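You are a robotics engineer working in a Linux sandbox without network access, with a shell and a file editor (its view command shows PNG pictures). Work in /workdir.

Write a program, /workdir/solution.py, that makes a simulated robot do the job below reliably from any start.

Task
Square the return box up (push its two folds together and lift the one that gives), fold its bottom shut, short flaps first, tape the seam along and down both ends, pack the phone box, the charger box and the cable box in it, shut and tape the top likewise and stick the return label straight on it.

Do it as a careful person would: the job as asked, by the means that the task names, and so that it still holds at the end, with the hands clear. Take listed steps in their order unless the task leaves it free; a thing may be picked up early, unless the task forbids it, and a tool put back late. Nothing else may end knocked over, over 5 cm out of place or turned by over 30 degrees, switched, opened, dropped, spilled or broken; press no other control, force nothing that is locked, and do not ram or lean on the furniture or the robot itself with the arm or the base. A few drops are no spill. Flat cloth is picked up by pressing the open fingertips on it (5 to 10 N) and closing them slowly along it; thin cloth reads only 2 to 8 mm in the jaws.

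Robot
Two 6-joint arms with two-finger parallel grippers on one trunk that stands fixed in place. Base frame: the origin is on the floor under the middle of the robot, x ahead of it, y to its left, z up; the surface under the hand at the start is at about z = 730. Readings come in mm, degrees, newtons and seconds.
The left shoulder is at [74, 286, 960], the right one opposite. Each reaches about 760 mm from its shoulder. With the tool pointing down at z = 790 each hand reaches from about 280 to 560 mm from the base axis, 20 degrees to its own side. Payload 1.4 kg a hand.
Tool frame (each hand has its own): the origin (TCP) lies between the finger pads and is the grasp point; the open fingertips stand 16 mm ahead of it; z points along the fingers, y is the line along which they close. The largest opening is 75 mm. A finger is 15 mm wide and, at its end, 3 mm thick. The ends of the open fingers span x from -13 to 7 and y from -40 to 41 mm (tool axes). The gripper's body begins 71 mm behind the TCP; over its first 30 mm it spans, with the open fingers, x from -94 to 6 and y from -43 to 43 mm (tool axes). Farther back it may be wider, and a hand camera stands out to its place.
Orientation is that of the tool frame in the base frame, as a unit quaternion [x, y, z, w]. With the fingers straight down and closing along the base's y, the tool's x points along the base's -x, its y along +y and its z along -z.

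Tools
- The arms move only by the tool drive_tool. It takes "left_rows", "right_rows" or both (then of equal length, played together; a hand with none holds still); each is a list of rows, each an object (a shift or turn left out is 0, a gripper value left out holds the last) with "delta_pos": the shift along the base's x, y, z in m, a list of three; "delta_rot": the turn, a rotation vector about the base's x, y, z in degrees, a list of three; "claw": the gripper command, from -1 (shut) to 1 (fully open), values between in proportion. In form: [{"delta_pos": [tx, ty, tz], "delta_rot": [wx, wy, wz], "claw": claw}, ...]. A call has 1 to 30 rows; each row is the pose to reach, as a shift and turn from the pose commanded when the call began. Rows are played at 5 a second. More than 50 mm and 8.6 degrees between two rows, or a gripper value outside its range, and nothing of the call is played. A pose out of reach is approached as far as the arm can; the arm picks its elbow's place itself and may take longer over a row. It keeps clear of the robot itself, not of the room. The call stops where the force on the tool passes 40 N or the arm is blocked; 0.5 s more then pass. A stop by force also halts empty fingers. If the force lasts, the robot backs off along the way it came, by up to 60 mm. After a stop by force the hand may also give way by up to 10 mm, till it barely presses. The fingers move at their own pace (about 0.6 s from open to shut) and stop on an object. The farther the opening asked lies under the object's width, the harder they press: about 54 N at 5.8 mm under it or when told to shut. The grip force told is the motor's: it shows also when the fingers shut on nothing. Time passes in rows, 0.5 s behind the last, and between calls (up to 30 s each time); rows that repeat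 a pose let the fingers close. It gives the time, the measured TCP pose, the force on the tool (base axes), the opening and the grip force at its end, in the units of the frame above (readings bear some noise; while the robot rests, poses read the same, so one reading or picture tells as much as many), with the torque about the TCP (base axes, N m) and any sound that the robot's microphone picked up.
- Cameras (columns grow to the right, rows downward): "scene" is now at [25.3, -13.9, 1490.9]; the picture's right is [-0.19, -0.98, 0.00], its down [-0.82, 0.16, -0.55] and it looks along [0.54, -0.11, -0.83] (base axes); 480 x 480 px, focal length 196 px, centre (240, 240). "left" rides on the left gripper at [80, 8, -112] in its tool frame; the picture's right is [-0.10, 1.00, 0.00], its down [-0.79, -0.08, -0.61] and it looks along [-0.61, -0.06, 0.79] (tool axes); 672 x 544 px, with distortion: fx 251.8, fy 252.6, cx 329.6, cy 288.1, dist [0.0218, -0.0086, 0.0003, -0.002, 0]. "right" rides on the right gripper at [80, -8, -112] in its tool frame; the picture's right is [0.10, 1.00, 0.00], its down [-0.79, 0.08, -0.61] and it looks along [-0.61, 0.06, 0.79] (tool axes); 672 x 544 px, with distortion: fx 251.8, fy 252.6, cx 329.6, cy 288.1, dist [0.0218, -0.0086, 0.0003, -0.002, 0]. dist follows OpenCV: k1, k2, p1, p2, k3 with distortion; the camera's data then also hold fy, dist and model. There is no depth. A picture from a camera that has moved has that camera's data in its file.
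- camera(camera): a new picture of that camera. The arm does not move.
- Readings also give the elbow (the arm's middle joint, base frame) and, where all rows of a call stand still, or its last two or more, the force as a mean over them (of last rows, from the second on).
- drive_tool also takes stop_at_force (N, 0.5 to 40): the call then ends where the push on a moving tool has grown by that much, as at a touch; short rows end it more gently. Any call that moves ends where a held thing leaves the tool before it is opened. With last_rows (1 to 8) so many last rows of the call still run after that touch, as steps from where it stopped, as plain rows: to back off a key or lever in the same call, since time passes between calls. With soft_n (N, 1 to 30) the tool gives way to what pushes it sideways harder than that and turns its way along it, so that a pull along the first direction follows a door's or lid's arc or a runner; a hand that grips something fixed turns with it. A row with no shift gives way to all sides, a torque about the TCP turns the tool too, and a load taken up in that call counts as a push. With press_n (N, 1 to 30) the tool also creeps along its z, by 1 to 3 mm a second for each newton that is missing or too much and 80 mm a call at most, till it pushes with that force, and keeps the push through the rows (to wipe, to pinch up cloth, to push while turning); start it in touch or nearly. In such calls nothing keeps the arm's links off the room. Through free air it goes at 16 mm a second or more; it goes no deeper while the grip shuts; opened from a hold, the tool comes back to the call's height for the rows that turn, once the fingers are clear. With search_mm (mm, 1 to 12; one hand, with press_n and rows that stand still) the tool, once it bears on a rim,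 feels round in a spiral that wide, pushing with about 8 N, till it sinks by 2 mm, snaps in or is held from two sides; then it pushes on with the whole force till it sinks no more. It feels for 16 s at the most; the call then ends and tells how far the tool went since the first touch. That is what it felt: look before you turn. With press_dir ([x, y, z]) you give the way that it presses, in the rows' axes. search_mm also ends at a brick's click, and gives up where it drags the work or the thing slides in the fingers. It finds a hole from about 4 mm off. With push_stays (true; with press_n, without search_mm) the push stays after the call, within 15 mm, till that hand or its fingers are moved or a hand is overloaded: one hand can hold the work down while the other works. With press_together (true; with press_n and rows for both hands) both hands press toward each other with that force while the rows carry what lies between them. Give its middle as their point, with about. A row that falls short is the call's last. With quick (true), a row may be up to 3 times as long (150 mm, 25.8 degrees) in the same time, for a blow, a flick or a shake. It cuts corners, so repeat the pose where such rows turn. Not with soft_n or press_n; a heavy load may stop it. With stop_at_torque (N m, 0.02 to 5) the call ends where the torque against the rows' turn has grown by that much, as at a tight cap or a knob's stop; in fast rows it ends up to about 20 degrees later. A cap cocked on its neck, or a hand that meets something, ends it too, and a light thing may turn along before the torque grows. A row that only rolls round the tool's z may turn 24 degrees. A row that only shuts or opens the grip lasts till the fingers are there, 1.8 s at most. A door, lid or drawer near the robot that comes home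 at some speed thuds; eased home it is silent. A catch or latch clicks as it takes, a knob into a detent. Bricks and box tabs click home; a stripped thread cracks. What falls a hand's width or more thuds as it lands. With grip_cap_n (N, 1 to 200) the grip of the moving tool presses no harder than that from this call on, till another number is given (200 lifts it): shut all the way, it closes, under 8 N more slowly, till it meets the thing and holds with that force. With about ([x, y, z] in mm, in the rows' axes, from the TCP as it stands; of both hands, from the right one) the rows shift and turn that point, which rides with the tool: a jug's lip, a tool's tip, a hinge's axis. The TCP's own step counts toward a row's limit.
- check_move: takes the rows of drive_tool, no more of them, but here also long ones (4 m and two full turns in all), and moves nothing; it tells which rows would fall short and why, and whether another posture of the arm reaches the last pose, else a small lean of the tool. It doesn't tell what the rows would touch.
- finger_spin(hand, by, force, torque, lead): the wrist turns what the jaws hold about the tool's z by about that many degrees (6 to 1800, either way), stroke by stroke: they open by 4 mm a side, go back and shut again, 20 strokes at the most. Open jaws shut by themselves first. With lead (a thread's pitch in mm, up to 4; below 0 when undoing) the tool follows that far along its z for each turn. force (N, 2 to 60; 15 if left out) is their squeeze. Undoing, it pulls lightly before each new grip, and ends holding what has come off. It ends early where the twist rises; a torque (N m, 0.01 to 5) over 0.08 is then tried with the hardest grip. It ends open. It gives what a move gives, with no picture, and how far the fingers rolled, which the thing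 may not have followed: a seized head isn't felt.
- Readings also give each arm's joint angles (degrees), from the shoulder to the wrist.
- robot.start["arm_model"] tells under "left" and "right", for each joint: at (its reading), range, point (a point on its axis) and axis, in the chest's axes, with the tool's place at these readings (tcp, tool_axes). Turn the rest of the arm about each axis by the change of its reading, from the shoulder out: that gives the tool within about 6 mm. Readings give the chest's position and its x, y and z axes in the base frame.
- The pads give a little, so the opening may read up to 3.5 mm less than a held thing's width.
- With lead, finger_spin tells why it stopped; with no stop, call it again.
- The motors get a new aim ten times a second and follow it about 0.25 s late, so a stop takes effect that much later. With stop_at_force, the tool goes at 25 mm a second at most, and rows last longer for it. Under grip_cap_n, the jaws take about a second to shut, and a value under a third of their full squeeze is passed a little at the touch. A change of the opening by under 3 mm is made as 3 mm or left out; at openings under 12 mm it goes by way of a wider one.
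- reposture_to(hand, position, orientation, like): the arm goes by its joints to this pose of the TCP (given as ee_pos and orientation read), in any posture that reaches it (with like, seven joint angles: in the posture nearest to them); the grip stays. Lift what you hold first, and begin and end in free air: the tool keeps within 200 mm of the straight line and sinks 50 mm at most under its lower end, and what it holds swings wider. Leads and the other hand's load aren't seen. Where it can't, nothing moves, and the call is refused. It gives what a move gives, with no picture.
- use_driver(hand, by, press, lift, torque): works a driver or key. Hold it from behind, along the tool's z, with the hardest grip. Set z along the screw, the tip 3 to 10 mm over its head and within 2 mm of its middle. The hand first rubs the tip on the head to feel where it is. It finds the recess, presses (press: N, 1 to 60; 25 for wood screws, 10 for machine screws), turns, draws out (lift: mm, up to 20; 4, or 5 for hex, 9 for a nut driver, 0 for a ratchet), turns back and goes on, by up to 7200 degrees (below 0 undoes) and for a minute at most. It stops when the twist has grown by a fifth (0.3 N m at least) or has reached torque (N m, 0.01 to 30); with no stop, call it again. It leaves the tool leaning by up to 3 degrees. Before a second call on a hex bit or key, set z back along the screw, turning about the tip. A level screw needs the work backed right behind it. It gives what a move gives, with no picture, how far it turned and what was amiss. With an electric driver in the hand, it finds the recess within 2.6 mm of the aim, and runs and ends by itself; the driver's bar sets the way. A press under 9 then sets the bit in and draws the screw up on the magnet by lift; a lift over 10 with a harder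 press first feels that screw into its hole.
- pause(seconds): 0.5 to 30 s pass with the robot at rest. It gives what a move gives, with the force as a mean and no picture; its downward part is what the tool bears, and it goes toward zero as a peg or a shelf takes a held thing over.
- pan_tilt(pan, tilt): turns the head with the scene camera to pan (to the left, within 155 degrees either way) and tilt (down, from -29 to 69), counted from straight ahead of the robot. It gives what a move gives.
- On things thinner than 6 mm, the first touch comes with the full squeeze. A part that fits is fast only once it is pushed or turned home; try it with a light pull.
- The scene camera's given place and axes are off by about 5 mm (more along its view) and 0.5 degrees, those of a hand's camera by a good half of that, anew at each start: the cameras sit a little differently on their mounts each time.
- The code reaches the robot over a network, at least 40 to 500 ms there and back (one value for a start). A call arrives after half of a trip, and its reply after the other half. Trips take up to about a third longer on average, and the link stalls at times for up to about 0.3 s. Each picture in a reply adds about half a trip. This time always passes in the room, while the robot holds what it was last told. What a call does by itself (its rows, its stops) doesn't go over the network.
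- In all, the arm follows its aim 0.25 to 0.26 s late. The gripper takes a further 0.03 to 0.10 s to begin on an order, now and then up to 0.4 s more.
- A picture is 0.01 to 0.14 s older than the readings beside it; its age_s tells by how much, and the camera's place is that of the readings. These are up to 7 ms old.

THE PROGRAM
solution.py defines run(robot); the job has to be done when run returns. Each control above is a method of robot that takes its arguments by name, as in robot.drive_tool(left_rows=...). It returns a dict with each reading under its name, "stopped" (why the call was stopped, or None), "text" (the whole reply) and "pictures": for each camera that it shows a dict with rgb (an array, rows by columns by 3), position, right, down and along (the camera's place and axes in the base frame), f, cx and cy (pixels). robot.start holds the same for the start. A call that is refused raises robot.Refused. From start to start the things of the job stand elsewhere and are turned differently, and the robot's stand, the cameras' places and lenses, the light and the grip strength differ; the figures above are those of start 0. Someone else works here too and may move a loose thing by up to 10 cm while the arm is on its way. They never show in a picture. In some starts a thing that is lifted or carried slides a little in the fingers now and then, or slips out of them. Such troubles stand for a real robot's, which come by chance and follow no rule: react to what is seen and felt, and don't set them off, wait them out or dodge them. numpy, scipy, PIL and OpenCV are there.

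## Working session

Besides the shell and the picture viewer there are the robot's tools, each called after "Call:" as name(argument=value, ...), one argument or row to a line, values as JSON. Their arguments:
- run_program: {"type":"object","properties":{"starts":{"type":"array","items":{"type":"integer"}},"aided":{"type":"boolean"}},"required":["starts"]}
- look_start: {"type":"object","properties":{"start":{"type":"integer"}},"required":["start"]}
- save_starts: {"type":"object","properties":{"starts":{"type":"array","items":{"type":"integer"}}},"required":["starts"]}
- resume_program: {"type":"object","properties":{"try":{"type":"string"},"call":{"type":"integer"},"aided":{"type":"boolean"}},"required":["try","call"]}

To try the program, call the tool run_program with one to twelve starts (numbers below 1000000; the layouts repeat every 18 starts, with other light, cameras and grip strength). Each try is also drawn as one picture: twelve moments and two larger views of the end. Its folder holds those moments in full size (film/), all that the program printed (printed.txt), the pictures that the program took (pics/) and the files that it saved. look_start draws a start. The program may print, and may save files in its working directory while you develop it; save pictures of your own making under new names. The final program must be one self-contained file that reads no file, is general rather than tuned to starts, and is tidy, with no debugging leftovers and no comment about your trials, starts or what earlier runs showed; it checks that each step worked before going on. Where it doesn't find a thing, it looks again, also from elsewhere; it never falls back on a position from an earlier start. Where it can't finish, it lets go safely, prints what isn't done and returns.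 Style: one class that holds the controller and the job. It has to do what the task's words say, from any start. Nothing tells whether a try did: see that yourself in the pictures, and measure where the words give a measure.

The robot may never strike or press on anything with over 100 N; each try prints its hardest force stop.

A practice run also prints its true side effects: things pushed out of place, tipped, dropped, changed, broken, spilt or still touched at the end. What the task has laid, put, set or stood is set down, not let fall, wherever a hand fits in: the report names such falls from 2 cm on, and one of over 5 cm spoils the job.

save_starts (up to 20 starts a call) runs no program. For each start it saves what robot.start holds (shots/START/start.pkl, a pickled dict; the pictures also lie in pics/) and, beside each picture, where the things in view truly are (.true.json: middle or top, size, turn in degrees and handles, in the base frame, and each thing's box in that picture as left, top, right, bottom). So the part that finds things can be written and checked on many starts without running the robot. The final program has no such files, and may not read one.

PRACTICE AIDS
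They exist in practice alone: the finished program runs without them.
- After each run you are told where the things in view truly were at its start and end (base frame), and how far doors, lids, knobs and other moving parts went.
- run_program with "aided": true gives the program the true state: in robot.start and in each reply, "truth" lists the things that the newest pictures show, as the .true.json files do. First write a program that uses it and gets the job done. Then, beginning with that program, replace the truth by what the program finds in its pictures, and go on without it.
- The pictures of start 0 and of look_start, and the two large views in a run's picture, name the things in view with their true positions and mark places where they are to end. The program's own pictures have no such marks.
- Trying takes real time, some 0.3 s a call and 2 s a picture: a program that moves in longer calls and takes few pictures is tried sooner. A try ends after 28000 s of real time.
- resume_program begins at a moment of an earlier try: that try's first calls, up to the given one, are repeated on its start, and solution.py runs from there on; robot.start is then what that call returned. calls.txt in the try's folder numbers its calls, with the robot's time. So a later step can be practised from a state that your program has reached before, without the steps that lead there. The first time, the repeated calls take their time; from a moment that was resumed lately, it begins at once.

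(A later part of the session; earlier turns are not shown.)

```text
truly, parts that move: return box back bottom flap turns from 90 (shut) to 0 (open) degrees: 0 at the start, -28.8 to 90.3 on the way, 90 at the end; return box right bottom flap turns from 90 (shut) to 0 (open) degrees: -0 at the start, -0 to 123 on the way, 89.7 at the end; return box front bottom flap turns from 90 (shut) to 0 (open) degrees: 0 at the start, -0.4 to 90.3 on the way, 90 at the end; return box left bottom flap turns from 90 (shut) to 0 (open) degrees: 0 at the start, 0 to 117.3 on the way, 89.7 at the end; return box back wall turns from 90 (shut) to 0 (open) degrees: 178 at the start, 45 to 178 on the way, 90.2 at the end; return box left wall turns from 90 (shut) to 0 (open) degrees: 2 at the start, 2 to 135 on the way, 89.8 at the end; return box back top flap turns from 90 (shut) to 0 (open) degrees: 0 at the start, -10.7 to 90.3 on the way, 89.8 at the end; return box front top flap turns from 90 (shut) to 0 (open) degrees: 0 at the start, -19.4 to 89.8 on the way, 89.8 at the end
@ survey0 0 @ square_up0 53 @ stand_up0 181 @ crease0 199 TROUBLE 239 RuntimeError('the near flap does not fold in') ['crease:1522', 'fold_long:1498']
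Could not fold the bottom shut at try 1: the near flap does not fold in.
   review 0.95 s 90 102 93 13 -4; 0.93 s 91 74 79 16 -5; l[0 0 1] w24.6 r[1 0 2] w75.0
@ crease1 255 TROUBLE 261 RuntimeError('the fingers missed the flap') ['crease:1515', 'bring_box:1333', 'draw_box:1348', 'pinch:1440']
Could not fold the bottom shut at try 2: the fingers missed the flap.
   review 0.94 s 91 105 92 15 -6; 0.92 s 91 80 79 16 -6; l[-1 0 1] w22.0 r[1 0 3] w75.0
@ crease2 277 TROUBLE 283 RuntimeError('the fingers missed the flap') ['crease:1515', 'bring_box:1333', 'draw_box:1348', 'pinch:1440']
Could not fold the bottom shut at try 3: the fingers missed the flap.
   review 0.94 s 91 103 91 16 -5; 0.90 s 91 54 52 15 -5; l[-1 1 0] w22.0 r[2 0 2] w75.0
@ crease3 299 @ seal0 349 @ lay_down0 414 @ stand_up1 431 @ phone0 449 @ charger0 470 @ cable0 491 @ crease4 512 @ seal1 597 @ peel_label0 661 @ lay_label0 679 @ press_label0 693 @ put_gun_back0 709 The box is folded, packed, taped and labelled.
end 725 t1361 cpu 65 pics 153 19:14:33 19:56:28

start 1048: the program ran to its end; ended at 1445 s after 630 calls; force stops 0; side effects: none; picture: runs/127_start1048/film.png
truly, at the start (base frame, mm): return box middle [341.0, -73.0, 732.0], turned -82.0 degrees; phone box middle [506.0, 110.0, 745.0], turned 86.0 degrees; return box inside top [302.0, -79.0, 803.0], turned -82.0 degrees; charger box middle [549.0, -111.0, 747.0], turned -92.0 degrees; cable box middle [376.0, 122.0, 743.0], turned -51.0 degrees; return label middle [632.0, 188.0, 805.0], turned -57.0 degrees; return box back wall middle [361.0, -211.0, 741.0], turned to 178.0 degrees (shut 90.0, open 0.0); return box back top flap middle [442.0, -200.0, 741.0], turned to 0.0 degrees (shut 90.0, open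 0.0); return box back bottom flap middle [281.0, -223.0, 741.0], turned to 0.0 degrees (shut 90.0, open 0.0); return box left wall middle [337.0, -48.0, 738.0], turned to 2.0 degrees (shut 90.0, open 0.0); return box front top flap middle [421.0, -61.0, 732.0], turned to 0.0 degrees (shut 90.0, open 0.0); return box left top flap middle [414.0, -37.0, 738.0], turned to 0.0 degrees (shut 90.0, open 0.0); return box front bottom flap middle [260.0, -85.0, 732.0], turned to 0.0 degrees (shut 90.0, open 0.0); return box left bottom flap middle [261.0, -59.0, 738.0], turned to 0.0 degrees (shut 90.0, open 0.0); red tape gun middle [473.0, -407.0, 759.0], turned 5.0 degrees; label feeder middle [654.0, 203.0, 767.0], turned -57.0 degrees
truly, at the end (base frame, mm): return box middle [485.0, -100.0, 777.0], turned -48.0 degrees; return label middle [452.0, -140.0, 825.0], turned -138.0 degrees; red tape gun middle [469.0, -411.0, 759.0], turned 5.0 degrees; return box back top flap middle [405.0, -173.0, 823.0], turned to 89.9 degrees (shut 90.0, open 0.0)
truly, parts that move: return box back wall turns from 90 (shut) to 0 (open) degrees: 178 at the start, 45 to 178 on the way, 90.1 at the end; return box back top flap turns from 90 (shut) to 0 (open) degrees: 0 at the start, -10.8 to 90.2 on the way, 89.9 at the end; return box back bottom flap turns from 90 (shut) to 0 (open) degrees: 0 at the start, -27.6 to 90.3 on the way, 90 at the end; return box left wall turns from 90 (shut) to 0 (open) degrees: 2 at the start, 2 to 135 on the way, 89.9 at the end; return box front top flap turns from 90 (shut) to 0 (open) degrees: 0 at the start, -20.7 to 90.1 on the way, 90 at the end; return box left top flap turns from 90 (shut) to 0 (open) degrees: 0 at the start, 0 to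 103.3 on the way, 89.7 at the end; return box front bottom flap turns from 90 (shut) to 0 (open) degrees: 0 at the start, -0.5 to 90.3 on the way, 90 at the end; return box left bottom flap turns from 90 (shut) to 0 (open) degrees: 0 at the start, 0 to 116.8 on the way, 89.7 at the end
@ survey0 0 @ square_up0 53 @ stand_up0 166 @ crease0 184 @ seal0 253 @ lay_down0 318 @ stand_up1 335 @ phone0 353 @ charger0 374 @ cable0 395 @ crease1 416 @ seal1 501 @ peel_label0 566 @ lay_label0 584 @ press_label0 598 @ put_gun_back0 614 The box is folded, packed, taped and labelled.
end 630 t1445 cpu 51 pics 134 19:15:19 19:57:33

start 1049: the program ran to its end; ended at 1257 s after 680 calls; force stops 0; side effects: none; picture: runs/127_start1049/film.png
truly, at the start (base frame, mm): return box middle [495.0, -261.0, 732.0], turned -72.0 degrees; phone box middle [298.0, -109.0, 745.0], turned 94.0 degrees; return box inside top [457.0, -273.0, 803.0], turned -72.0 degrees; charger box middle [418.0, -69.0, 747.0], turned -60.0 degrees; cable box middle [571.0, -59.0, 743.0], turned -82.0 degrees; return label middle [655.0, -45.0, 805.0], turned -90.0 degrees; return box left bottom flap middle [413.0, -261.0, 738.0], turned to 0.0 degrees (shut 90.0, open 0.0); return box front bottom flap middle [417.0, -286.0, 732.0], turned to 0.0 degrees (shut 90.0, open 0.0); return box back bottom flap middle [461.0, -419.0, 741.0], turned to 0.0 degrees (shut 90.0, open 0.0); return box left wall middle [487.0, -237.0, 738.0], turned to 2.0 degrees (shut 90.0, open 0.0); return box back wall middle [538.0, -394.0, 741.0], turned to 178.0 degrees (shut 90.0, open 0.0); return box left top flap middle [561.0, -213.0, 738.0], turned to 0.0 degrees (shut 90.0, open 0.0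); return box front top flap middle [572.0, -236.0, 732.0], turned to 0.0 degrees (shut 90.0, open 0.0); return box back top flap middle [615.0, -369.0, 741.0], turned to 0.0 degrees (shut 90.0, open 0.0); red tape gun middle [530.0, -660.0, 759.0], turned 28.0 degrees
truly, at the end (base frame, mm): return box middle [474.0, -206.0, 777.0], turned -48.0 degrees; return label middle [439.0, -240.0, 825.0], turned -139.0 degrees; return box back top flap middle [393.0, -278.0, 823.0], turned to 89.9 degrees (shut 90.0, open 0.0); return box right top flap middle [460.0, -300.0, 819.0], turned to 89.7 degrees (shut 90.0, open 0.0); return box back wall middle [366.0, -301.0, 777.0], turned to 90.2 degrees (shut 90.0, open 0.0); return box right wall middle [484.0, -326.0, 777.0], turned to 89.8 degrees (shut 90.0, open 0.0); return box front top flap middle [447.0, -230.0, 823.0], turned to 89.9 degrees (shut 90.0, open 0.0); return box left top flap middle [379.0, -208.0, 819.0], turned to 89.7 degrees (shut 90.0, open 0.0); red tape gun middle [531.0, -668.0, 759.0], turned 26.0 degrees
truly, parts that move: return box left bottom flap turns from 90 (shut) to 0 (open) degrees: 0 at the start, 0 to 117.3 on the way, 89.7 at the end; return box front bottom flap turns from 90 (shut) to 0 (open) degrees: 0 at the start, -1.1 to 90.3 on the way, 90 at the end; return box back bottom flap turns from 90 (shut) to 0 (open) degrees: 0 at the start, -28.6 to 90.1 on the way, 90 at the end; return box left wall turns from 90 (shut) to 0 (open) degrees: 2 at the start, 2 to 135 on the way, 89.8 at the end; return box back wall turns from 90 (shut) to 0 (open) degrees: 178 at the start, 45 to 178 on the way, 90.2 at the end; return box left top flap turns from 90 (shut) to 0 (open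) degrees: 0 at the start, 0 to 103.3 on the way, 89.7 at the end; return box front top flap turns from 90 (shut) to 0 (open) degrees: 0 at the start, -21.2 to 89.9 on the way, 89.9 at the end; return box back top flap turns from 90 (shut) to 0 (open) degrees: 0 at the start, -10.8 to 90.3 on the way, 89.9 at the end
@ survey0 0 @ square_up0 53 @ stand_up0 196 @ crease0 214 @ seal0 283 @ lay_down0 348 @ stand_up1 365 @ phone0 383 @ charger0 404 @ cable0 426 @ crease1 447 @ seal1 533 @ peel_label0 598 @ lay_label0 634 @ press_label0 648 @ put_gun_back0 664 The box is folded, packed, taped and labelled.
end 680 t1256 cpu 51 pics 146 19:13:55 19:53:42

start 1050: the program ran to its end; ended at 1248 s after 644 calls; force stops 0; side effects: none; picture: runs/127_start1050/film.png
truly, at the start (base frame, mm): return box middle [415.0, -201.0, 732.0], turned -94.0 degrees; phone box middle [638.0, 191.0, 745.0], turned -12.0 degrees; return box inside top [376.0, -199.0, 804.0], turned -94.0 degrees; charger box middle [382.0, 44.0, 747.0], turned 104.0 degrees; cable box middle [536.0, -25.0, 743.0], turned -6.0 degrees; return label middle [661.0, 28.0, 805.0], turned -90.0 degrees; return box left bottom flap middle [340.0, -171.0, 738.0], turned to 0.0 degrees (shut 90.0, open 0.0); return box front bottom flap middle [334.0, -196.0, 732.0], turned to 0.0 degrees (shut 90.0, open 0.0); return box left wall middle [417.0, -176.0, 738.0], turned to 2.0 degrees (shut 90.0, open 0.0); return box back bottom flap middle [325.0, -336.0, 741.0], turned to 0.0 degrees (shut 90.0, open 0.0); return box left top flap middle [494.0, -181.0, 738.0], turned to 0.0 degrees (shut 90.0, open 0.0); return box back wall middle [406.0, -341.0, 741.0], turned to 178.0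 degrees (shut 90.0, open 0.0); return box front top flap middle [496.0, -206.0, 732.0], turned to 0.0 degrees (shut 90.0, open 0.0); return box back top flap middle [488.0, -346.0, 741.0], turned to 0.0 degrees (shut 90.0, open 0.0); label feeder middle [687.0, 28.0, 767.0], turned -90.0 degrees
truly, at the end (base frame, mm): return box middle [485.0, -101.0, 777.0], turned -49.0 degrees; return label middle [450.0, -135.0, 825.0], turned -139.0 degrees; red tape gun middle [532.0, -567.0, 759.0], turned 27.0 degrees; return box back top flap middle [404.0, -172.0, 823.0], turned to 90.0 degrees (shut 90.0, open 0.0)
truly, parts that move: return box left bottom flap turns from 90 (shut) to 0 (open) degrees: 0 at the start, 0 to 117.2 on the way, 89.7 at the end; return box front bottom flap turns from 90 (shut) to 0 (open) degrees: 0 at the start, -0.7 to 90.3 on the way, 90 at the end; return box left wall turns from 90 (shut) to 0 (open) degrees: 2 at the start, 2 to 135 on the way, 89.8 at the end; return box back bottom flap turns from 90 (shut) to 0 (open) degrees: 0 at the start, -29 to 90.3 on the way, 90 at the end; return box left top flap turns from 90 (shut) to 0 (open) degrees: 0 at the start, 0 to 103.3 on the way, 89.7 at the end; return box back wall turns from 90 (shut) to 0 (open) degrees: 178 at the start, 45 to 178 on the way, 90.2 at the end; return box front top flap turns from 90 (shut) to 0 (open) degrees: 0 at the start, -22 to 90.2 on the way, 90.1 at the end; return box back top flap turns from 90 (shut) to 0 (open) degrees: 0 at the start, -10.8 to 90.3 on the way, 90 at the end
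@ survey0 0 @ square_up0 53 @ stand_up0 180 @ crease0 198 @ seal0 267 @ lay_down0 332 @ stand_up1 349 @ phone0 367 @ charger0 388 @ cable0 409 @ crease1 430 @ seal1 515 @ peel_label0 580 @ lay_label0 598 @ press_label0 612 @ put_gun_back0 628 The box is folded, packed, taped and labelled.
end 644 t1248 cpu 50 pics 139 19:14:38 19:53:02

start 1051: the program ran to its end; ended at 1362 s after 680 calls; force stops 0; side effects: none; picture: runs/127_start1051/film.png
truly, at the start (base frame, mm): return box middle [505.0, -211.0, 732.0], turned -106.0 degrees; phone box middle [645.0, 193.0, 745.0], turned 156.0 degrees; return box inside top [467.0, -199.0, 803.0], turned -106.0 degrees; charger box middle [359.0, 53.0, 747.0], turned -37.0 degrees; cable box middle [525.0, 16.0, 743.0], turned -146.0 degrees; return label middle [647.0, 22.0, 805.0], turned -92.0 degrees; return box front bottom flap middle [427.0, -188.0, 732.0], turned to 0.0 degrees (shut 90.0, open 0.0); return box left bottom flap middle [438.0, -165.0, 738.0], turned to 0.0 degrees (shut 90.0, open 0.0); return box back bottom flap middle [388.0, -322.0, 741.0], turned to 0.0 degrees (shut 90.0, open 0.0); return box left wall middle [512.0, -187.0, 738.0], turned to 2.0 degrees (shut 90.0, open 0.0); return box back wall middle [466.0, -345.0, 741.0], turned to 178.0 degrees (shut 90.0, open 0.0); return box left top flap middle [587.0, -209.0, 738.0], turned to 0.0 degrees (shut 90.0, open 0.0); return box front top flap middle [583.0, -234.0, 732.0], turned to 0.0 degrees (shut 90.0, open 0.0); return box back top flap middle [544.0, -368.0, 741.0], turned to 0.0 degrees (shut 90.0, open 0.0)
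truly, at the end (base frame, mm): return box middle [487.0, -101.0, 777.0], turned -48.0 degrees; return label middle [456.0, -137.0, 825.0], turned -139.0 degrees; red tape gun middle [501.0, -581.0, 759.0], turned -5.0 degrees
truly, parts that move: return box front bottom flap turns from 90 (shut) to 0 (open) degrees: 0 at the start, -0.6 to 90.3 on the way, 90 at the end; return box left bottom flap turns from 90 (shut) to 0 (open) degrees: 0 at the start, 0 to 116.8 on the way, 89.7 at the end; return box back bottom flap turns from 90 (shut) to 0 (open) degrees: 0 at the start, -28.5 to 90.3 on the way, 90 at the end; return box left wall turns from 90 (shut) to 0 (open) degrees: 2 at the start, 2 to 135 on the way, 89.8 at the end; return box back wall turns from 90 (shut) to 0 (open) degrees: 178 at the start, 45 to 178 on the way, 90.2 at the end; return box left top flap turns from 90 (shut) to 0 (open) degrees: 0 at the start, 0 to 103.4 on the way, 89.7 at the end; return box front top flap turns from 90 (shut) to 0 (open) degrees: 0 at the start, -19.1 to 90.1 on the way, 90.1 at the end; return box back top flap turns from 90 (shut) to 0 (open) degrees: 0 at the start, -10.5 to 90.3 on the way, 90 at the end
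@ survey0 0 @ square_up0 53 TROUBLE 72 RuntimeError('the fingers missed the charger') ['clear_table:1232', '<genexpr>:1232', 'set_aside:1200', 'take:1045']
Could not square the box up at try 1: the fingers missed the charger.
   review charger 0.40 0 359 51 -37; 0.68 0 331 38 -59; 0.68 0 331 38 121; 0.96 1 323 35 -57; 0.96 1 323 35 123; 0.49 2 317 27 -56; 0.49 2 317 27 124; l[0 1 -3] w22.1 r[1 1 0] w74.9
   review 0.98 l 2 0 0 0 0; 0.95 l 2 0 0 0 0; l[0 0 1] w22.1 r[0 0 3] w74.9
@ square_up1 88 @ stand_up0 217 @ crease0 235 @ seal0 304 @ lay_down0 369 @ stand_up1 386 @ phone0 404 @ charger0 425 @ cable0 446 @ crease1 467 @ seal1 552 @ peel_label0 616 @ lay_label0 634 @ press_label0 648 @ put_gun_back0 664 The box is folded, packed, taped and labelled.
end 680 t1362 cpu 58 pics 147 19:13:52 19:56:19

start 1052: the program ran to its end; ended at 1290 s after 662 calls; force stops 0; side effects: none; picture: runs/127_start1052/film.png
truly, at the start (base frame, mm): return box middle [557.0, -230.0, 732.0], turned -109.0 degrees; phone box middle [513.0, 165.0, 745.0], turned 123.0 degrees; return box inside top [519.0, -217.0, 803.0], turned -109.0 degrees; charger box middle [379.0, -84.0, 747.0], turned 116.0 degrees; cable box middle [503.0, 0.0, 743.0], turned -99.0 degrees; return label middle [650.0, -8.0, 805.0], turned -107.0 degrees; return box front bottom flap middle [480.0, -204.0, 732.0], turned to 0.0 degrees (shut 90.0, open 0.0); return box left bottom flap middle [491.0, -181.0, 738.0], turned to 0.0 degrees (shut 90.0, open 0.0); return box back bottom flap middle [435.0, -336.0, 741.0], turned to 0.0 degrees (shut 90.0, open 0.0); return box left wall middle [565.0, -206.0, 738.0], turned to 2.0 degrees (shut 90.0, open 0.0); return box back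 wall middle [512.0, -362.0, 741.0], turned to 178.0 degrees (shut 90.0, open 0.0); return box left top flap middle [638.0, -231.0, 738.0], turned to 0.0 degrees (shut 90.0, open 0.0); return box front top flap middle [634.0, -256.0, 732.0], turned to 0.0 degrees (shut 90.0, open 0.0)
truly, at the end (base frame, mm): return box middle [489.0, -121.0, 777.0], turned -48.0 degrees; return label middle [458.0, -156.0, 825.0], turned -139.0 degrees; red tape gun middle [523.0, -598.0, 759.0], turned -8.0 degrees; return box back top flap middle [409.0, -193.0, 823.0], turned to 90.2 degrees (shut 90.0, open 0.0); return box back wall middle [382.0, -217.0, 777.0], turned to 90.2 degrees (shut 90.0, open 0.0)
truly, parts that move: return box front bottom flap turns from 90 (shut) to 0 (open) degrees: 0 at the start, -0.7 to 90.3 on the way, 90 at the end; return box left bottom flap turns from 90 (shut) to 0 (open) degrees: 0 at the start, 0 to 116.8 on the way, 89.7 at the end; return box back bottom flap turns from 90 (shut) to 0 (open) degrees: 0 at the start, -28.7 to 90.3 on the way, 90 at the end; return box left wall turns from 90 (shut) to 0 (open) degrees: 2 at the start, 2 to 135 on the way, 89.8 at the end; return box back wall turns from 90 (shut) to 0 (open) degrees: 178 at the start, 45 to 178 on the way, 90.2 at the end; return box left top flap turns from 90 (shut) to 0 (open) degrees: 0 at the start, -0.2 to 103.3 on the way, 89.9 at the end; return box front top flap turns from 90 (shut) to 0 (open) degrees: 0 at the start, -21.2 to 90.3 on the way, 90.2 at the end; return box back top flap turns from 90 (shut) to 0 (open) degrees: 0 at the start, -10.9 to 90.3 on the way, 90.2 at the end
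@ survey0 0 @ square_up0 53 look#23 box  444 -168 -122 2 0 0 0 0 | err ? ? ? ? ? ? ? ? | exp -19 28 13 | 0.85 191
@ stand_up0 179 @ crease0 197 @ seal0 266 @ lay_down0 331 @ stand_up1 348 @ phone0 366 @ charger0 387 @ cable0 411 @ crease1 432 @ seal1 518 @ peel_label0 583 @ lay_label0 616 @ press_label0 630 @ put_gun_back0 646 The box is folded, packed, taped and labelled.
end 662 t1290 cpu 52 pics 143 19:13:55 19:54:46

start 1053: the program ran to its end; ended at 1297 s after 650 calls; force stops 0; side effects: none; picture: runs/127_start1053/film.png
truly, at the start (base frame, mm): return box middle [480.0, -131.0, 732.0], turned -95.0 degrees; phone box middle [460.0, 148.0, 745.0], turned 1.0 degrees; return box inside top [441.0, -127.0, 803.0], turned -95.0 degrees; charger box middle [629.0, 311.0, 747.0], turned -69.0 degrees; cable box middle [613.0, 15.0, 743.0], turned 1.0 degrees; return label middle [598.0, 151.0, 805.0], turned -104.0 degrees; return box left bottom flap middle [406.0, -99.0, 738.0], turned to 0.0 degrees (shut 90.0, open 0.0); return box front bottom flap middle [399.0, -123.0, 732.0], turned to 0.0 degrees (shut 90.0, open 0.0); return box left wall middle [483.0, -106.0, 738.0], turned to 2.0 degrees (shut 90.0, open 0.0); return box back bottom flap middle [386.0, -263.0, 741.0], turned to 0.0 degrees (shut 90.0, open 0.0); return box back wall middle [467.0, -270.0, 741.0], turned to 178.0 degrees (shut 90.0, open 0.0); return box left top flap middle [560.0, -113.0, 738.0], turned to 0.0 degrees (shut 90.0, open 0.0); return box front top flap middle [561.0, -138.0, 732.0], turned to 0.0 degrees (shut 90.0, open 0.0); return box back top flap middle [548.0, -278.0, 741.0], turned to 0.0 degrees (shut 90.0, open 0.0);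 label feeder middle [623.0, 144.0, 767.0], turned -104.0 degrees
truly, at the end (base frame, mm): return box middle [500.0, -100.0, 777.0], turned -49.0 degrees; return label middle [466.0, -142.0, 825.0], turned -139.0 degrees; red tape gun middle [529.0, -547.0, 759.0], turned 6.0 degrees
truly, parts that move: return box left bottom flap turns from 90 (shut) to 0 (open) degrees: 0 at the start, 0 to 117.3 on the way, 89.7 at the end; return box front bottom flap turns from 90 (shut) to 0 (open) degrees: 0 at the start, -0.8 to 90.3 on the way, 90 at the end; return box left wall turns from 90 (shut) to 0 (open) degrees: 2 at the start, 2 to 135 on the way, 89.8 at the end; return box back bottom flap turns from 90 (shut) to 0 (open) degrees: 0 at the start, -28.9 to 90.2 on the way, 90 at the end; return box back wall turns from 90 (shut) to 0 (open) degrees: 178 at the start, 45 to 178 on the way, 90.2 at the end; return box left top flap turns from 90 (shut) to 0 (open) degrees: 0 at the start, 0 to 103.4 on the way, 89.7 at the end; return box front top flap turns from 90 (shut) to 0 (open) degrees: 0 at the start, -22.7 to 90.1 on the way, 90.1 at the end; return box back top flap turns from 90 (shut) to 0 (open) degrees: 0 at the start, -10.5 to 90.3 on the way, 90.1 at the end
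@ survey0 0 @ square_up0 53 @ stand_up0 169 @ crease0 187 @ seal0 256 @ lay_down0 321 @ stand_up1 338 @ phone0 356 @ charger0 377 @ cable0 398 @ crease1 419 @ seal1 503 @ peel_label0 568 @ lay_label0 604 @ press_label0 618 @ put_gun_back0 634 The box is folded, packed, taped and labelled.
end 650 t1297 cpu 56 pics 139 19:13:55 19:55:02

start 1054: the program ran to its end; ended at 1518 s after 855 calls; force stops 2, the hardest at 40 N; side effects: none; picture: runs/127_start1054/film.png
truly, at the start (base frame, mm): return box middle [386.0, -276.0, 732.0], turned -122.0 degrees; phone box middle [496.0, 140.0, 745.0], turned -58.0 degrees; return box inside top [352.0, -255.0, 803.0], turned -122.0 degrees; charger box middle [420.0, -50.0, 747.0], turned -134.0 degrees; cable box middle [717.0, 56.0, 743.0], turned 158.0 degrees; return label middle [626.0, -78.0, 805.0], turned -107.0 degrees; return box front bottom flap middle [317.0, -233.0, 732.0], turned to 0.0 degrees (shut 90.0, open 0.0); return box left bottom flap middle [333.0, -213.0, 738.0], turned to 0.0 degrees (shut 90.0, open 0.0); return box back bottom flap middle [242.0, -351.0, 741.0], turned to 0.0 degrees (shut 90.0, open 0.0); return box left wall middle [399.0, -254.0, 738.0], turned to 2.0 degrees (shut 90.0, open 0.0); return box back wall middle [311.0, -394.0, 741.0], turned to 178.0 degrees (shut 90.0, open 0.0); return box left top flap middle [465.0, -295.0, 738.0], turned to 0.0 degrees (shut 90.0, open 0.0); return box front top flap middle [455.0, -319.0, 732.0], turned to 0.0 degrees (shut 90.0, open 0.0); return box back top flap middle [380.0, -437.0, 741.0], turned to 0.0 degrees (shut 90.0, open 0.0)
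truly, at the end (base frame, mm): return box middle [482.0, -192.0, 777.0], turned -48.0 degrees; return label middle [453.0, -233.0, 825.0], turned -139.0 degrees; return box back top flap middle [402.0, -265.0, 823.0], turned to 90.0 degrees (shut 90.0, open 0.0); return box right top flap middle [470.0, -286.0, 819.0], turned to 89.7 degrees (shut 90.0, open 0.0); return box back wall middle [376.0, -289.0, 777.0], turned to 90.2 degrees (shut 90.0, open 0.0); return box right wall middle [494.0, -312.0, 777.0], turned to 89.8 degrees (shut 90.0, open 0.0); return box front top flap middle [455.0, -216.0, 823.0], turned to 90.0 degrees (shut 90.0, open 0.0); return box left top flap middle [388.0, -195.0, 819.0], turned to 89.7 degrees (shut 90.0, open 0.0)
truly, parts that move: return box front bottom flap turns from 90 (shut) to 0 (open) degrees: 0 at the start, -0.7 to 90.3 on the way, 90 at the end; return box left bottom flap turns from 90 (shut) to 0 (open) degrees: 0 at the start, 0 to 116.8 on the way, 89.7 at the end; return box back bottom flap turns from 90 (shut) to 0 (open) degrees: 0 at the start, -28.4 to 90.3 on the way, 90 at the end; return box left wall turns from 90 (shut) to 0 (open) degrees: 2 at the start, 2 to 135 on the way, 89.8 at the end; return box back wall turns from 90 (shut) to 0 (open) degrees: 178 at the start, 45 to 178 on the way, 90.2 at the end; return box left top flap turns from 90 (shut) to 0 (open) degrees: 0 at the start, 0 to 103.4 on the way, 89.7 at the end; return box front top flap turns from 90 (shut) to 0 (open) degrees: 0 at the start, -22.2 to 90.2 on the way, 90 at the end; return box back top flap turns from 90 (shut) to 0 (open) degrees: 0 at the start, -10.7 to 90.2 on the way, 90 at the end
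.1 r[-1 -1 0] w74.9
@ square_up3 170   ! 177 drive_tool [('stopped', 'stopped in row 4 (left hand): the arm was blocked (hand on something outside); the commanded pose is now the measured one')]
TROUBLE 179 RuntimeError('stopped in row 4 (left hand): the arm was blocked (hand on something outside); the commanded pose is now the measured one') ['bring_near:1212', 'stroke:1114', 'go:571', 'play:600']
Could not square the box up at try 4: stopped in row 4 (left hand): the arm was blocked (hand on something outside); the commanded pose is now the measured one.
   review 0.96 l 2 0 0 0 0; 0.93 l 2 0 0 0 0; l[-1 0 0] w22.1 r[1 0 2] w74.9
@ square_up4 195   ! 203 drive_tool [('stopped', 'stopped in row 8 (left hand): the force on the tool passed its limit at 40 N (the readings are from after the stop); the commanded pose is now the measured one')]
TROUBLE 205 RuntimeError('stopped in row 8 (left hand): the force on the tool passed its limit at 40 N (the readings are from after the stop); the commanded pose is now the measured one') ['bring_near:1212', 'stroke:1116', 'go:571', 'play:600']
Could not square the box up at try 5: stopped in row 8 (left hand): the force on the tool passed its limit at 40 N (the readings are from after the stop); the commanded pose is now the measured one.
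   review 0.95 l 2 0 0 0 0; 0.92 l 2 0 0 0 0; l[-2 0 1] w22.1 r[1 2 2] w74.9
@ square_up5 221   ! 229 drive_tool [('stopped', 'stopped in row 7 (left hand): the force on the tool passed its limit at 40 N (the readings are from after the stop); the commanded pose is now the measured one')]
TROUBLE 231 RuntimeError('stopped in row 7 (left hand): the force on the tool passed its limit at 40 N (the readings are from after the stop); the commanded pose is now the measured one') ['bring_near:1212', 'stroke:1116', 'go:571', 'play:600']
Could not square the box up at try 6: stopped in row 7 (left hand): the force on the tool passed its limit at 40 N (the readings are from after the stop); the commanded pose is now the measured one.
   review 0.96 l 2 0 0 0 0; 0.93 l 2 0 0 0 0; l[-2 0 1] w22.1 r[1 0 2] w74.9
@ square_up6 247 look#61 cable  711 63 -16 | err ? ? ? | exp -154 58 -6 | 0.37 65
@ stand_up0 374 @ crease0 392 @ seal0 461 @ lay_down0 526 @ stand_up1 543 @ phone0 561 @ charger0 582 @ cable0 604 @ crease1 625 @ seal1 711 @ peel_label0 776 @ lay_label0 809 @ press_label0 823 @ put_gun_back0 839 The box is folded, packed, taped and labelled.
end 855 t1518 cpu 96 pics 190 19:15:28 20:00:20

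start 1055: the program ran to its end; ended at 1247 s after 665 calls; force stops 0; side effects: none; picture: runs/127_start1055/film.png
truly, at the start (base frame, mm): return box middle [456.0, -160.0, 732.0], turned -98.0 degrees; phone box middle [369.0, 164.0, 745.0], turned -58.0 degrees; return box inside top [417.0, -155.0, 803.0], turned -98.0 degrees; charger box middle [367.0, 25.0, 747.0], turned -164.0 degrees; cable box middle [557.0, 23.0, 743.0], turned 1.0 degrees; return label middle [681.0, 8.0, 805.0], turned -88.0 degrees; return box left bottom flap middle [383.0, -125.0, 738.0], turned to 0.0 degrees (shut 90.0, open 0.0); return box front bottom flap middle [376.0, -149.0, 732.0], turned to 0.0 degrees (shut 90.0, open 0.0); return box back bottom flap middle [357.0, -288.0, 741.0], turned to 0.0 degrees (shut 90.0, open 0.0); return box left wall middle [460.0, -135.0, 738.0], turned to 2.0 degrees (shut 90.0, open 0.0); return box back wall middle [438.0, -299.0, 741.0], turned to 178.0 degrees (shut 90.0, open 0.0); return box left top flap middle [536.0, -145.0, 738.0], turned to 0.0 degrees (shut 90.0, open 0.0); return box front top flap middle [537.0, -171.0, 732.0], turned to 0.0 degrees (shut 90.0, open 0.0); return box back top flap middle [518.0, -310.0, 741.0], turned to 0.0 degrees (shut 90.0, open 0.0)
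truly, at the end (base frame, mm): return box middle [489.0, -102.0, 777.0], turned -48.0 degrees; return label middle [452.0, -136.0, 825.0], turned -140.0 degrees; red tape gun middle [507.0, -592.0, 759.0], turned -2.0 degrees; return box back top flap middle [408.0, -174.0, 823.0], turned to 89.9 degrees (shut 90.0, open 0.0)
truly, parts that move: return box left bottom flap turns from 90 (shut) to 0 (open) degrees: 0 at the start, 0 to 116.8 on the way, 89.7 at the end; return box front bottom flap turns from 90 (shut) to 0 (open) degrees: 0 at the start, -0.8 to 90.3 on the way, 90 at the end; return box back bottom flap turns from 90 (shut) to 0 (open) degrees: 0 at the start, -28.6 to 90.2 on the way, 90 at the end; return box left wall turns from 90 (shut) to 0 (open) degrees: 2 at the start, 2 to 135 on the way, 89.8 at the end; return box back wall turns from 90 (shut) to 0 (open) degrees: 178 at the start, 45 to 178 on the way, 90.2 at the end; return box left top flap turns from 90 (shut) to 0 (open) degrees: 0 at the start, 0 to 103.3 on the way, 89.7 at the end; return box front top flap turns from 90 (shut) to 0 (open) degrees: 0 at the start, -22.1 to 89.9 on the way, 89.9 at the end; return box back top flap turns from 90 (shut) to 0 (open) degrees: 0 at the start, -10.9 to 90.3 on the way, 89.9 at the end
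@ survey0 0 @ square_up0 53 TROUBLE 72 RuntimeError('the fingers missed the charger') ['clear_table:1232', '<genexpr>:1232', 'set_aside:1200', 'take:1045']
Could not square the box up at try 1: the fingers missed the charger.
   review charger 0.40 0 366 24 -164; 1.00 0 422 6 -159; 1.00 0 422 6 21; 0.71 1 420 7 -150; 0.71 1 420 7 30; 0.84 2 410 5 -147; 0.84 2 410 5 33; l[1 0 0] w22.0 r[0 2 -1] w74.9
   review 0.97 l 2 0 0 0 0; 0.94 l 2 0 0 0 0; l[-3 1 1] w22.0 r[0 0 3] w74.9
@ square_up1 88 @ stand_up0 199 @ crease0 217 @ seal0 286 @ lay_down0 351 @ stand_up1 368 @ phone0 386 @ charger0 407 @ cable0 429 @ crease1 450 @ seal1 536 @ peel_label0 601 @ lay_label0 619 @ press_label0 633 @ put_gun_back0 649 The box is folded, packed, taped and labelled.
end 665 t1247 cpu 54 pics 143 19:15:22 19:52:13
```

```bash
cd /workdir; head -c 2500 runs/127_start1054/printed.txt; echo; sed -n 1,75p runs/127_start1054/full.txt | cut -c1-170; sed -n 1095,1135p solution.py; sed -n 1192,1240p solution.py
```

```text
@ survey0 0 @ square_up0 53 look#21 cable  715 56 -20 | err ? ? ? | exp -158 80 -2 | 0.88 60
  ! 102 drive_tool [('stopped', 'stopped in row 4 (left hand): the arm was blocked (hand on something outside); the commanded pose is now the measured one')]
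TROUBLE 104 RuntimeError('stopped in row 4 (left hand): the arm was blocked (hand on something outside); the commanded pose is now the measured one') ['bring_near:1212', 'stroke:1114', 'go:571', 'play:600']
Could not square the box up at try 1: stopped in row 4 (left hand): the arm was blocked (hand on something outside); the commanded pose is now the measured one.
   review 0.96 l 2 0 0 0 0; 0.93 l 2 0 0 0 0; l[-2 0 0] w22.1 r[1 0 2] w74.9
@ square_up1 120   ! 127 drive_tool [('stopped', 'stopped in row 4 (left hand): the arm was blocked (hand on something outside); the commanded pose is now the measured one')]
TROUBLE 129 RuntimeError('stopped in row 4 (left hand): the arm was blocked (hand on something outside); the commanded pose is now the measured one') ['bring_near:1212', 'stroke:1114', 'go:571', 'play:600']
Could not square the box up at try 2: stopped in row 4 (left hand): the arm was blocked (hand on something outside); the commanded pose is now the measured one.
   review 0.96 l 2 0 0 0 0; 0.93 l 2 0 0 0 0; l[-1 0 1] w22.1 r[-1 1 2] w74.9
@ square_up2 145   ! 152 drive_tool [('stopped', 'stopped in row 4 (left hand): the arm was blocked (hand on something outside); the commanded pose is now the measured one')]
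TROUBLE 154 RuntimeError('stopped in row 4 (left hand): the arm was blocked (hand on something outside); the commanded pose is now the measured one') ['bring_near:1212', 'stroke:1114', 'go:571', 'play:600']
Could not square the box up at try 3: stopped in row 4 (left hand): the arm was blocked (hand on something outside); the commanded pose is now the measured one.
   review 0.94 l 2 0 0 0 0; 0.91 l 2 0 0 0 0; l[0 0 -1] w22.1 r[-1 -1 0] w74.9
@ square_up3 170   ! 177 drive_tool [('stopped', 'stopped in row 4 (left hand): the arm was blocked (hand on something outside); the commanded pose is now the measured one')]
TROUBLE 179 RuntimeError('stopped in row 4 (left hand): the arm was blocked (hand on something outside); the commanded pose is now the measured one') ['bring_near:1212', 'stroke:1114', 'go:571', 'play:600']
Could not square the box up at try 4: stopped in row 4 (left hand): the arm was blocked (hand on something outside); the commanded pose is now the measured one.
   review 0.96 l 2
0 @ survey0 t0 19:15:28
53 @ square_up0 t95 19:18:10
54 look#15 phone  496 140 -58 | err ? ? ? | exp 0 -1 0 | 0.99 86
65 look#16 phone  330 209 0 | err ? ? ? | exp 0 1 0 | 1.00 86
68 look#17 charger  420 -53 -134 | err ? ? ? | exp 1 2 0 | 1.00 58
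79 look#18 charger  466 211 90 | err ? ? ? | exp -1 -1 0 | 0.98 58
82 look#19 cable  722 57 -22 | err ? ? ? | exp -5 -1 0 | 0.90 73
88    slid [ 9.5 -1.4  0. ] l[4 -9 -16] w0.0 r[-7 -1 -9] w74.9
89    slid [ 9.4 -1.3  0. ] l[8 -17 -18] w0.0 r[-7 -1 -9] w74.9
90    slid [ 4.  -0.7  0. ] l[9 -21 -18] w0.0 r[-7 -1 -9] w74.9
93 look#21 cable  715 56 -20 | err ? ? ? | exp -158 80 -2 | 0.88 60
97 look#23 cable  720 55 -22 | err ? ? ? | exp -5 1 2 | 0.12 72
102   ! 102 drive_tool [('stopped', 'stopped in row 4 (left hand): the arm was blocked (hand on something outside); the commanded pose is now the measured one')]
120    review 0.96 l 2 0 0 0 0; 0.93 l 2 0 0 0 0; l[-2 0 0] w22.1 r[1 0 2] w74.9
120 @ square_up1 t203 19:21:17
122 look#29 cable  717 58 -22 | err ? ? ? | exp 2 0 0 | 0.92 74
127   ! 127 drive_tool [('stopped', 'stopped in row 4 (left hand): the arm was blocked (hand on something outside); the commanded pose is now the measured one')]
145    review 0.96 l 2 0 0 0 0; 0.93 l 2 0 0 0 0; l[-1 0 1] w22.1 r[-1 1 2] w74.9
145 @ square_up2 t247 19:22:26
147 look#35 cable  716 58 -22 | err ? ? ? | exp 2 0 0 | 0.91 76
152   ! 152 drive_tool [('stopped', 'stopped in row 4 (left hand): the arm was blocked (hand on something outside); the commanded pose is now the measured one')]
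170    review 0.94 l 2 0 0 0 0; 0.91 l 2 0 0 0 0; l[0 0 -1] w22.1 r[-1 -1 0] w74.9
170 @ square_up3 t291 19:23:27
172 look#41 cable  716 60 -22 | err ? ? ? | exp 2 0 1 | 0.86 74
177   ! 177 drive_tool [('stopped', 'stopped in row 4 (left hand): the arm was blocked (hand on something outside); the commanded pose is now the measured one')]
195    review 0.96 l 2 0 0 0 0; 0.93 l 2 0 0 0 0; l[-1 0 0] w22.1 r[1 0 2] w74.9
195 @ square_up4 t335 19:24:32
197 look#47 cable  716 60 -22 | err ? ? ? | exp 2 1 0 | 0.85 74
203   ! 203 drive_tool [('stopped', 'stopped in row 8 (left hand): the force on the tool passed its limit at 40 N (the readings are from after the stop); the commanded po
221    review 0.95 l 2 0 0 0 0; 0.92 l 2 0 0 0 0; l[-2 0 1] w22.1 r[1 2 2] w74.9
221 @ square_up5 t379 19:25:38
223 look#53 cable  715 60 -22 | err ? ? ? | exp 2 1 1 | 0.07 81
229   ! 229 drive_tool [('stopped', 'stopped in row 7 (left hand): the force on the tool passed its limit at 40 N (the readings are from after the stop); the commanded po
247    review 0.96 l 2 0 0 0 0; 0.93 l 2 0 0 0 0; l[-2 0 1] w22.1 r[1 0 2] w74.9
247 @ square_up6 t424 19:26:42
249 look#59 cable  716 61 -22 | err ? ? ? | exp 1 0 0 | 0.88 75
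255    slid [ 7.5 -3.1  0. ] l[1 -8 -16] w0.0 r[0 0 -3] w74.9
256    slid [ 7.7 -1.2  0. ] l[4 -15 -16] w0.0 r[0 0 -3] w74.9
257    slid [ 7.1 -1.4  0. ] l[7 -22 -17] w0.0 r[0 0 -3] w74.9
260 look#61 cable  711 63 -16 | err ? ? ? | exp -154 58 -6 | 0.37 65
264 look#63 cable  715 59 -22 | err ? ? ? | exp -4 4 6 | 1.00 60
275 look#64 cable  541 222 270 | err ? ? ? | exp -1 3 0 | 1.00 60
279 look#65 box  350 -338 -121 2 0 0 0 0 | err ? ? ? ? ? ? ? ? | exp -2 -3 -1 | 0.76 204
285    slid [-1.1 -1.  -0. ] l[0 0 0] w67.8 r[-1 0 2] w0.0
285    slid [-1.1 -1.  -0. ] l[0 0 0] w67.8 r[-1 0 2] w0.0
285    slid [-1.1 -1.  -0. ] l[0 0 0] w67.8 r[-1 0 2] w0.0
287 look#67 box  389 -243 -121 2 0 0 0 0 | err ? ? ? ? ? ? ? ? | exp -2 2 0 | 0.87 226
291 look#69 box  390 -241 -121 2 0 0 0 0 | err ? ? ? ? ? ? ? ? | exp -1 -2 0 | 0.90 219
297    slid [-1.9  0.1 -0. ] l[0 0 0] w67.8 r[-1 2 2] w0.0
297    slid [-1.9  0.1 -0. ] l[0 0 0] w67.8 r[-1 2 2] w0.0
297    slid [-1.9  0.1 -0. ] l[0 0 0] w67.8 r[-1 2 2] w0.0
299 look#71 box  379 -223 -121 2 0 0 0 0 | err ? ? ? ? ? ? ? ? | exp -2 2 0 | 0.91 217
305 look#73 box  376 -226 -121 2 0 0 0 0 | err ? ? ? ? ? ? ? ? | exp 2 2 0 | 0.87 298
312    slid [-5.2 -1.3 -0. ] [-4.3  0.9 -0. ] l[-4 4 4] w0.0 r[-1 4 2] w0.0
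313    slid [-5.  -0.7 -0. ] [-4.5  0.7 -0. ] l[-7 8 4] w0.0 r[-3 8 2] w0.0
314    slid [-3.4 -0.6 -0. ] [-4.2  0.3 -0. ] l[-9 10 3] w0.0 r[-5 12 2] w0.0
317 look#76 box  428 -139 -87 2 0 0 0 0 | err ? ? ? ? ? ? ? ? | exp -3 -1 1 | 0.59 307
322 look#79 gun  561 -689 -5 | err ? ? ? | exp 0 7 -2 | 0.93 98
333 look#80 gun  391 -544 47 | err ? ? ? | exp -1 1 0 | 0.83 100
337 look#81 box  431 -138 -87 2 0 0 0 0 | err ? ? ? ? ? ? ? ? | exp -3 -2 0 | 0.90 323
343 look#84 box  431 -137 -88 2 0 0 0 0 | err ? ? ? ? ? ? ? ? | exp 0 0 1 | 1.00 101
347    touch l[-1 0 2] w0.0 r[2 0 0] w4.8
348    touch l[-1 0 2] w0.0 r[2 0 0] w4.8
349    touch l[-7 2 2] w0.0 r[9 1 0] w5.1
350    touch l[2 -1 2] w0.0 r[-2 0 0] w5.1
351    touch l[2 -1 2] w0.0 r[-2 -1 0] w4.8
352    touch l[2 -2 2] w0.0 r[-2 -1 0] w4.8
353    sq 12 l[3 -3 1] w0.0 r[2 1 -2] w4.5
354    sq 15 l[4 -2 2] w0.0 r[0 -1 -4] w4.5
355    sq 30 l[3 -1 1] w0.0 r[1 -1 -1] w4.8
356    sq 50 l[2 0 2] w0.0 r[-1 0 2] w5.1
357    sq 70 l[3 0 2] w0.0 r[-5 -3 3] w5.1
358    sq 90 l[3 0 2] w0.0 r[-5 -3 3] w5.1
359    sq 108 l[3 0 2] w0.0 r[-5 -3 2] w5.1
370 look#85 box  433 -36 -88 86 -1 2 -1 0 | err ? ? ? ? ? ? ? ? | exp -7 -6 1 | 0.93 307
            if near(self.things[name], goal, slack):
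                return
            self.stroke(name, goal, turn=slack[1] < 180)
        raise RuntimeError(f"the {name} does not slide to its place")

    def stroke(self, name, goal, turn=False):
        """Slide a thing toward a goal under pressing fingertips. Where it has stayed behind before, they press harder."""
        def tips(state, rise=0, push=TCP):
            return {hand: moved(riding(state, touch), rise * Z, push=push) for hand, touch in touches.items()}

        touches, way = self.plan_slide(name, goal, turn)
        press, drag = 2.5 + 1.7 * self.weight(name) + 2.5 * min(self.lagged[name], 3), 1 + self.weight(name)
        self.park(*(hand for hand in HANDS if hand not in touches))
        for hand, spot in tips(way[0], 60).items():
            self.travel(hand, spot)
        if self.look(name, ["scene", *touches]) > 15:
            return
        way += np.linspace(1, 0, len(way))[:, None] * (self.things[name][:3] - way[0])
        self.go(step=20, **tips(way[0], 4))
        self.go(rows=4, **tips(way[0], 0, -press * Z))
        paths = {hand: [tips(state)[hand] for state in way] for hand in touches}
        self.go(step=14, **{hand: [b._replace(push=drag * unit(b.point - a.point) - press * Z) for a, b in zip(path, path[1:])]
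                            for hand, path in paths.items()})
        for _ in range(3):
            short = {hand: (path[-1].point - self.where(hand)) * [1, 1, 0] for hand, path in paths.items()}
            self.note("slid", *short.values())
            if np.abs([*short.values()]).max() > 3:
                self.go(rows=3, **{hand: moved(self.aim[hand], short[hand]) for hand in touches})
        self.things[name][:3] = way[-1]
        self.go(rows=3, **tips(way[-1], 2))
        self.go(**tips(way[-1], 60))
        self.look(name, ["scene", *touches])
        self.lagged[name] = (self.lagged[name] + 1) * (np.linalg.norm(self.things[name][:2] - way[-1, :2]) > 0.3 * np.linalg.norm(way[0, :2] - way[-1, :2]) + 8)

    def plan_slide(self, name, goal, turn):
        """Fingertips on the thing (two turn it, one only draws it along) and a free way toward the goal."""
        state, blocks = self.things[name], self.obstacles(but=[name])
        start, goal = state[:3], np.array([*goal[:2], state[2] + np.clip(wrap(goal[2] - state[2]), -50, 50)])
        top, across = balls_of(self.parts(name, whole=True))[:, 2].max() - TABLE + 2 * (name == "box"), 95 * heading(90 - (start[2] + goal[2]) / 2)
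        top = 108 if name == "gun" and self.lie[name] > 1 else top
        plans = [({"left": across, "right": -across}, goal, 17)] * turn
            nonlocal plan
            if not self.can_take("left", name, plan[0]):
                plan = self.plan_aside(name)
            if not plan:
                raise RuntimeError(f"the {name} is out of reach")
            return "left", plan[0]

        if plan:
            self.take(name, choose)
            self.carry("left", plan[1], 50)
            self.look(name, ["left"])
        return bool(plan)

    def bring_near(self, name):
        """Slide an item to where the left hand can take it."""
        state = self.things[name]
        shifts = sorted(itertools.product(range(-160, 161, 20), range(-160, 161, 20), [0]), key=np.linalg.norm)
        grasps = [item_grasp(name, flip, pitch, 0, 0) for flip in (0, 180) for pitch in (-15, 0, 15)]
        for goal in state + shifts:
            if self.room_round(name, [goal]) > 25 and any(self.can_take("left", name, grasp, goal) for grasp in grasps):
                self.stroke(name, goal)
                return self.park("right")
        raise RuntimeError(f"there is no room to bring the {name} to")

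    def topple(self, name):
        """Draw the top of an item that stands on a side or an end to where there is room, so that it comes to lie flat."""
        def room(goal):
            return min(40, self.room_round(name, [goal])) - 2 * max(0, gap(np.array([[*goal[:2], TABLE, 15]]), [self.table]) + 15)

        state = self.things[name]
        self.stroke(name, max((state + 50 * heading(state[2] + side) for side in (-90, 90)), key=room))

    def clear_table(self):
        """Put the items that are still to be packed aside."""
        for _ in range(12):
            strays = sorted((name for name in ITEMS if name in self.things and not self.lies_aside(name)), key=lambda name: -self.lie[name])
            if not strays:
                return
            if self.lie[strays[0]]:
                self.topple(strays[0])
            elif not any(self.set_aside(name) for name in strays):
                self.bring_near(strays[0])
        raise RuntimeError("the items are still in the way")

    def plan_gun(self, goal):
        """A grasp of the right hand and the place, at the goal or on the way to it, to which it can carry the tape gun; or None."""
        state = self.things["gun"]
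        options = sorted(itertools.product(range(-60, -130, -12), range(-15, -46, -5), (0, -6, 6, -12, 12)), key=lambda option: np.abs(option) @ [1, 0.4, 2])
        grasps = [gun_grasp(-48, 0, pitch, 0) for pitch in (12, 0, 24)] + [gun_grasp(along, 180, pitch, lean) for along, pitch, lean in options]
```

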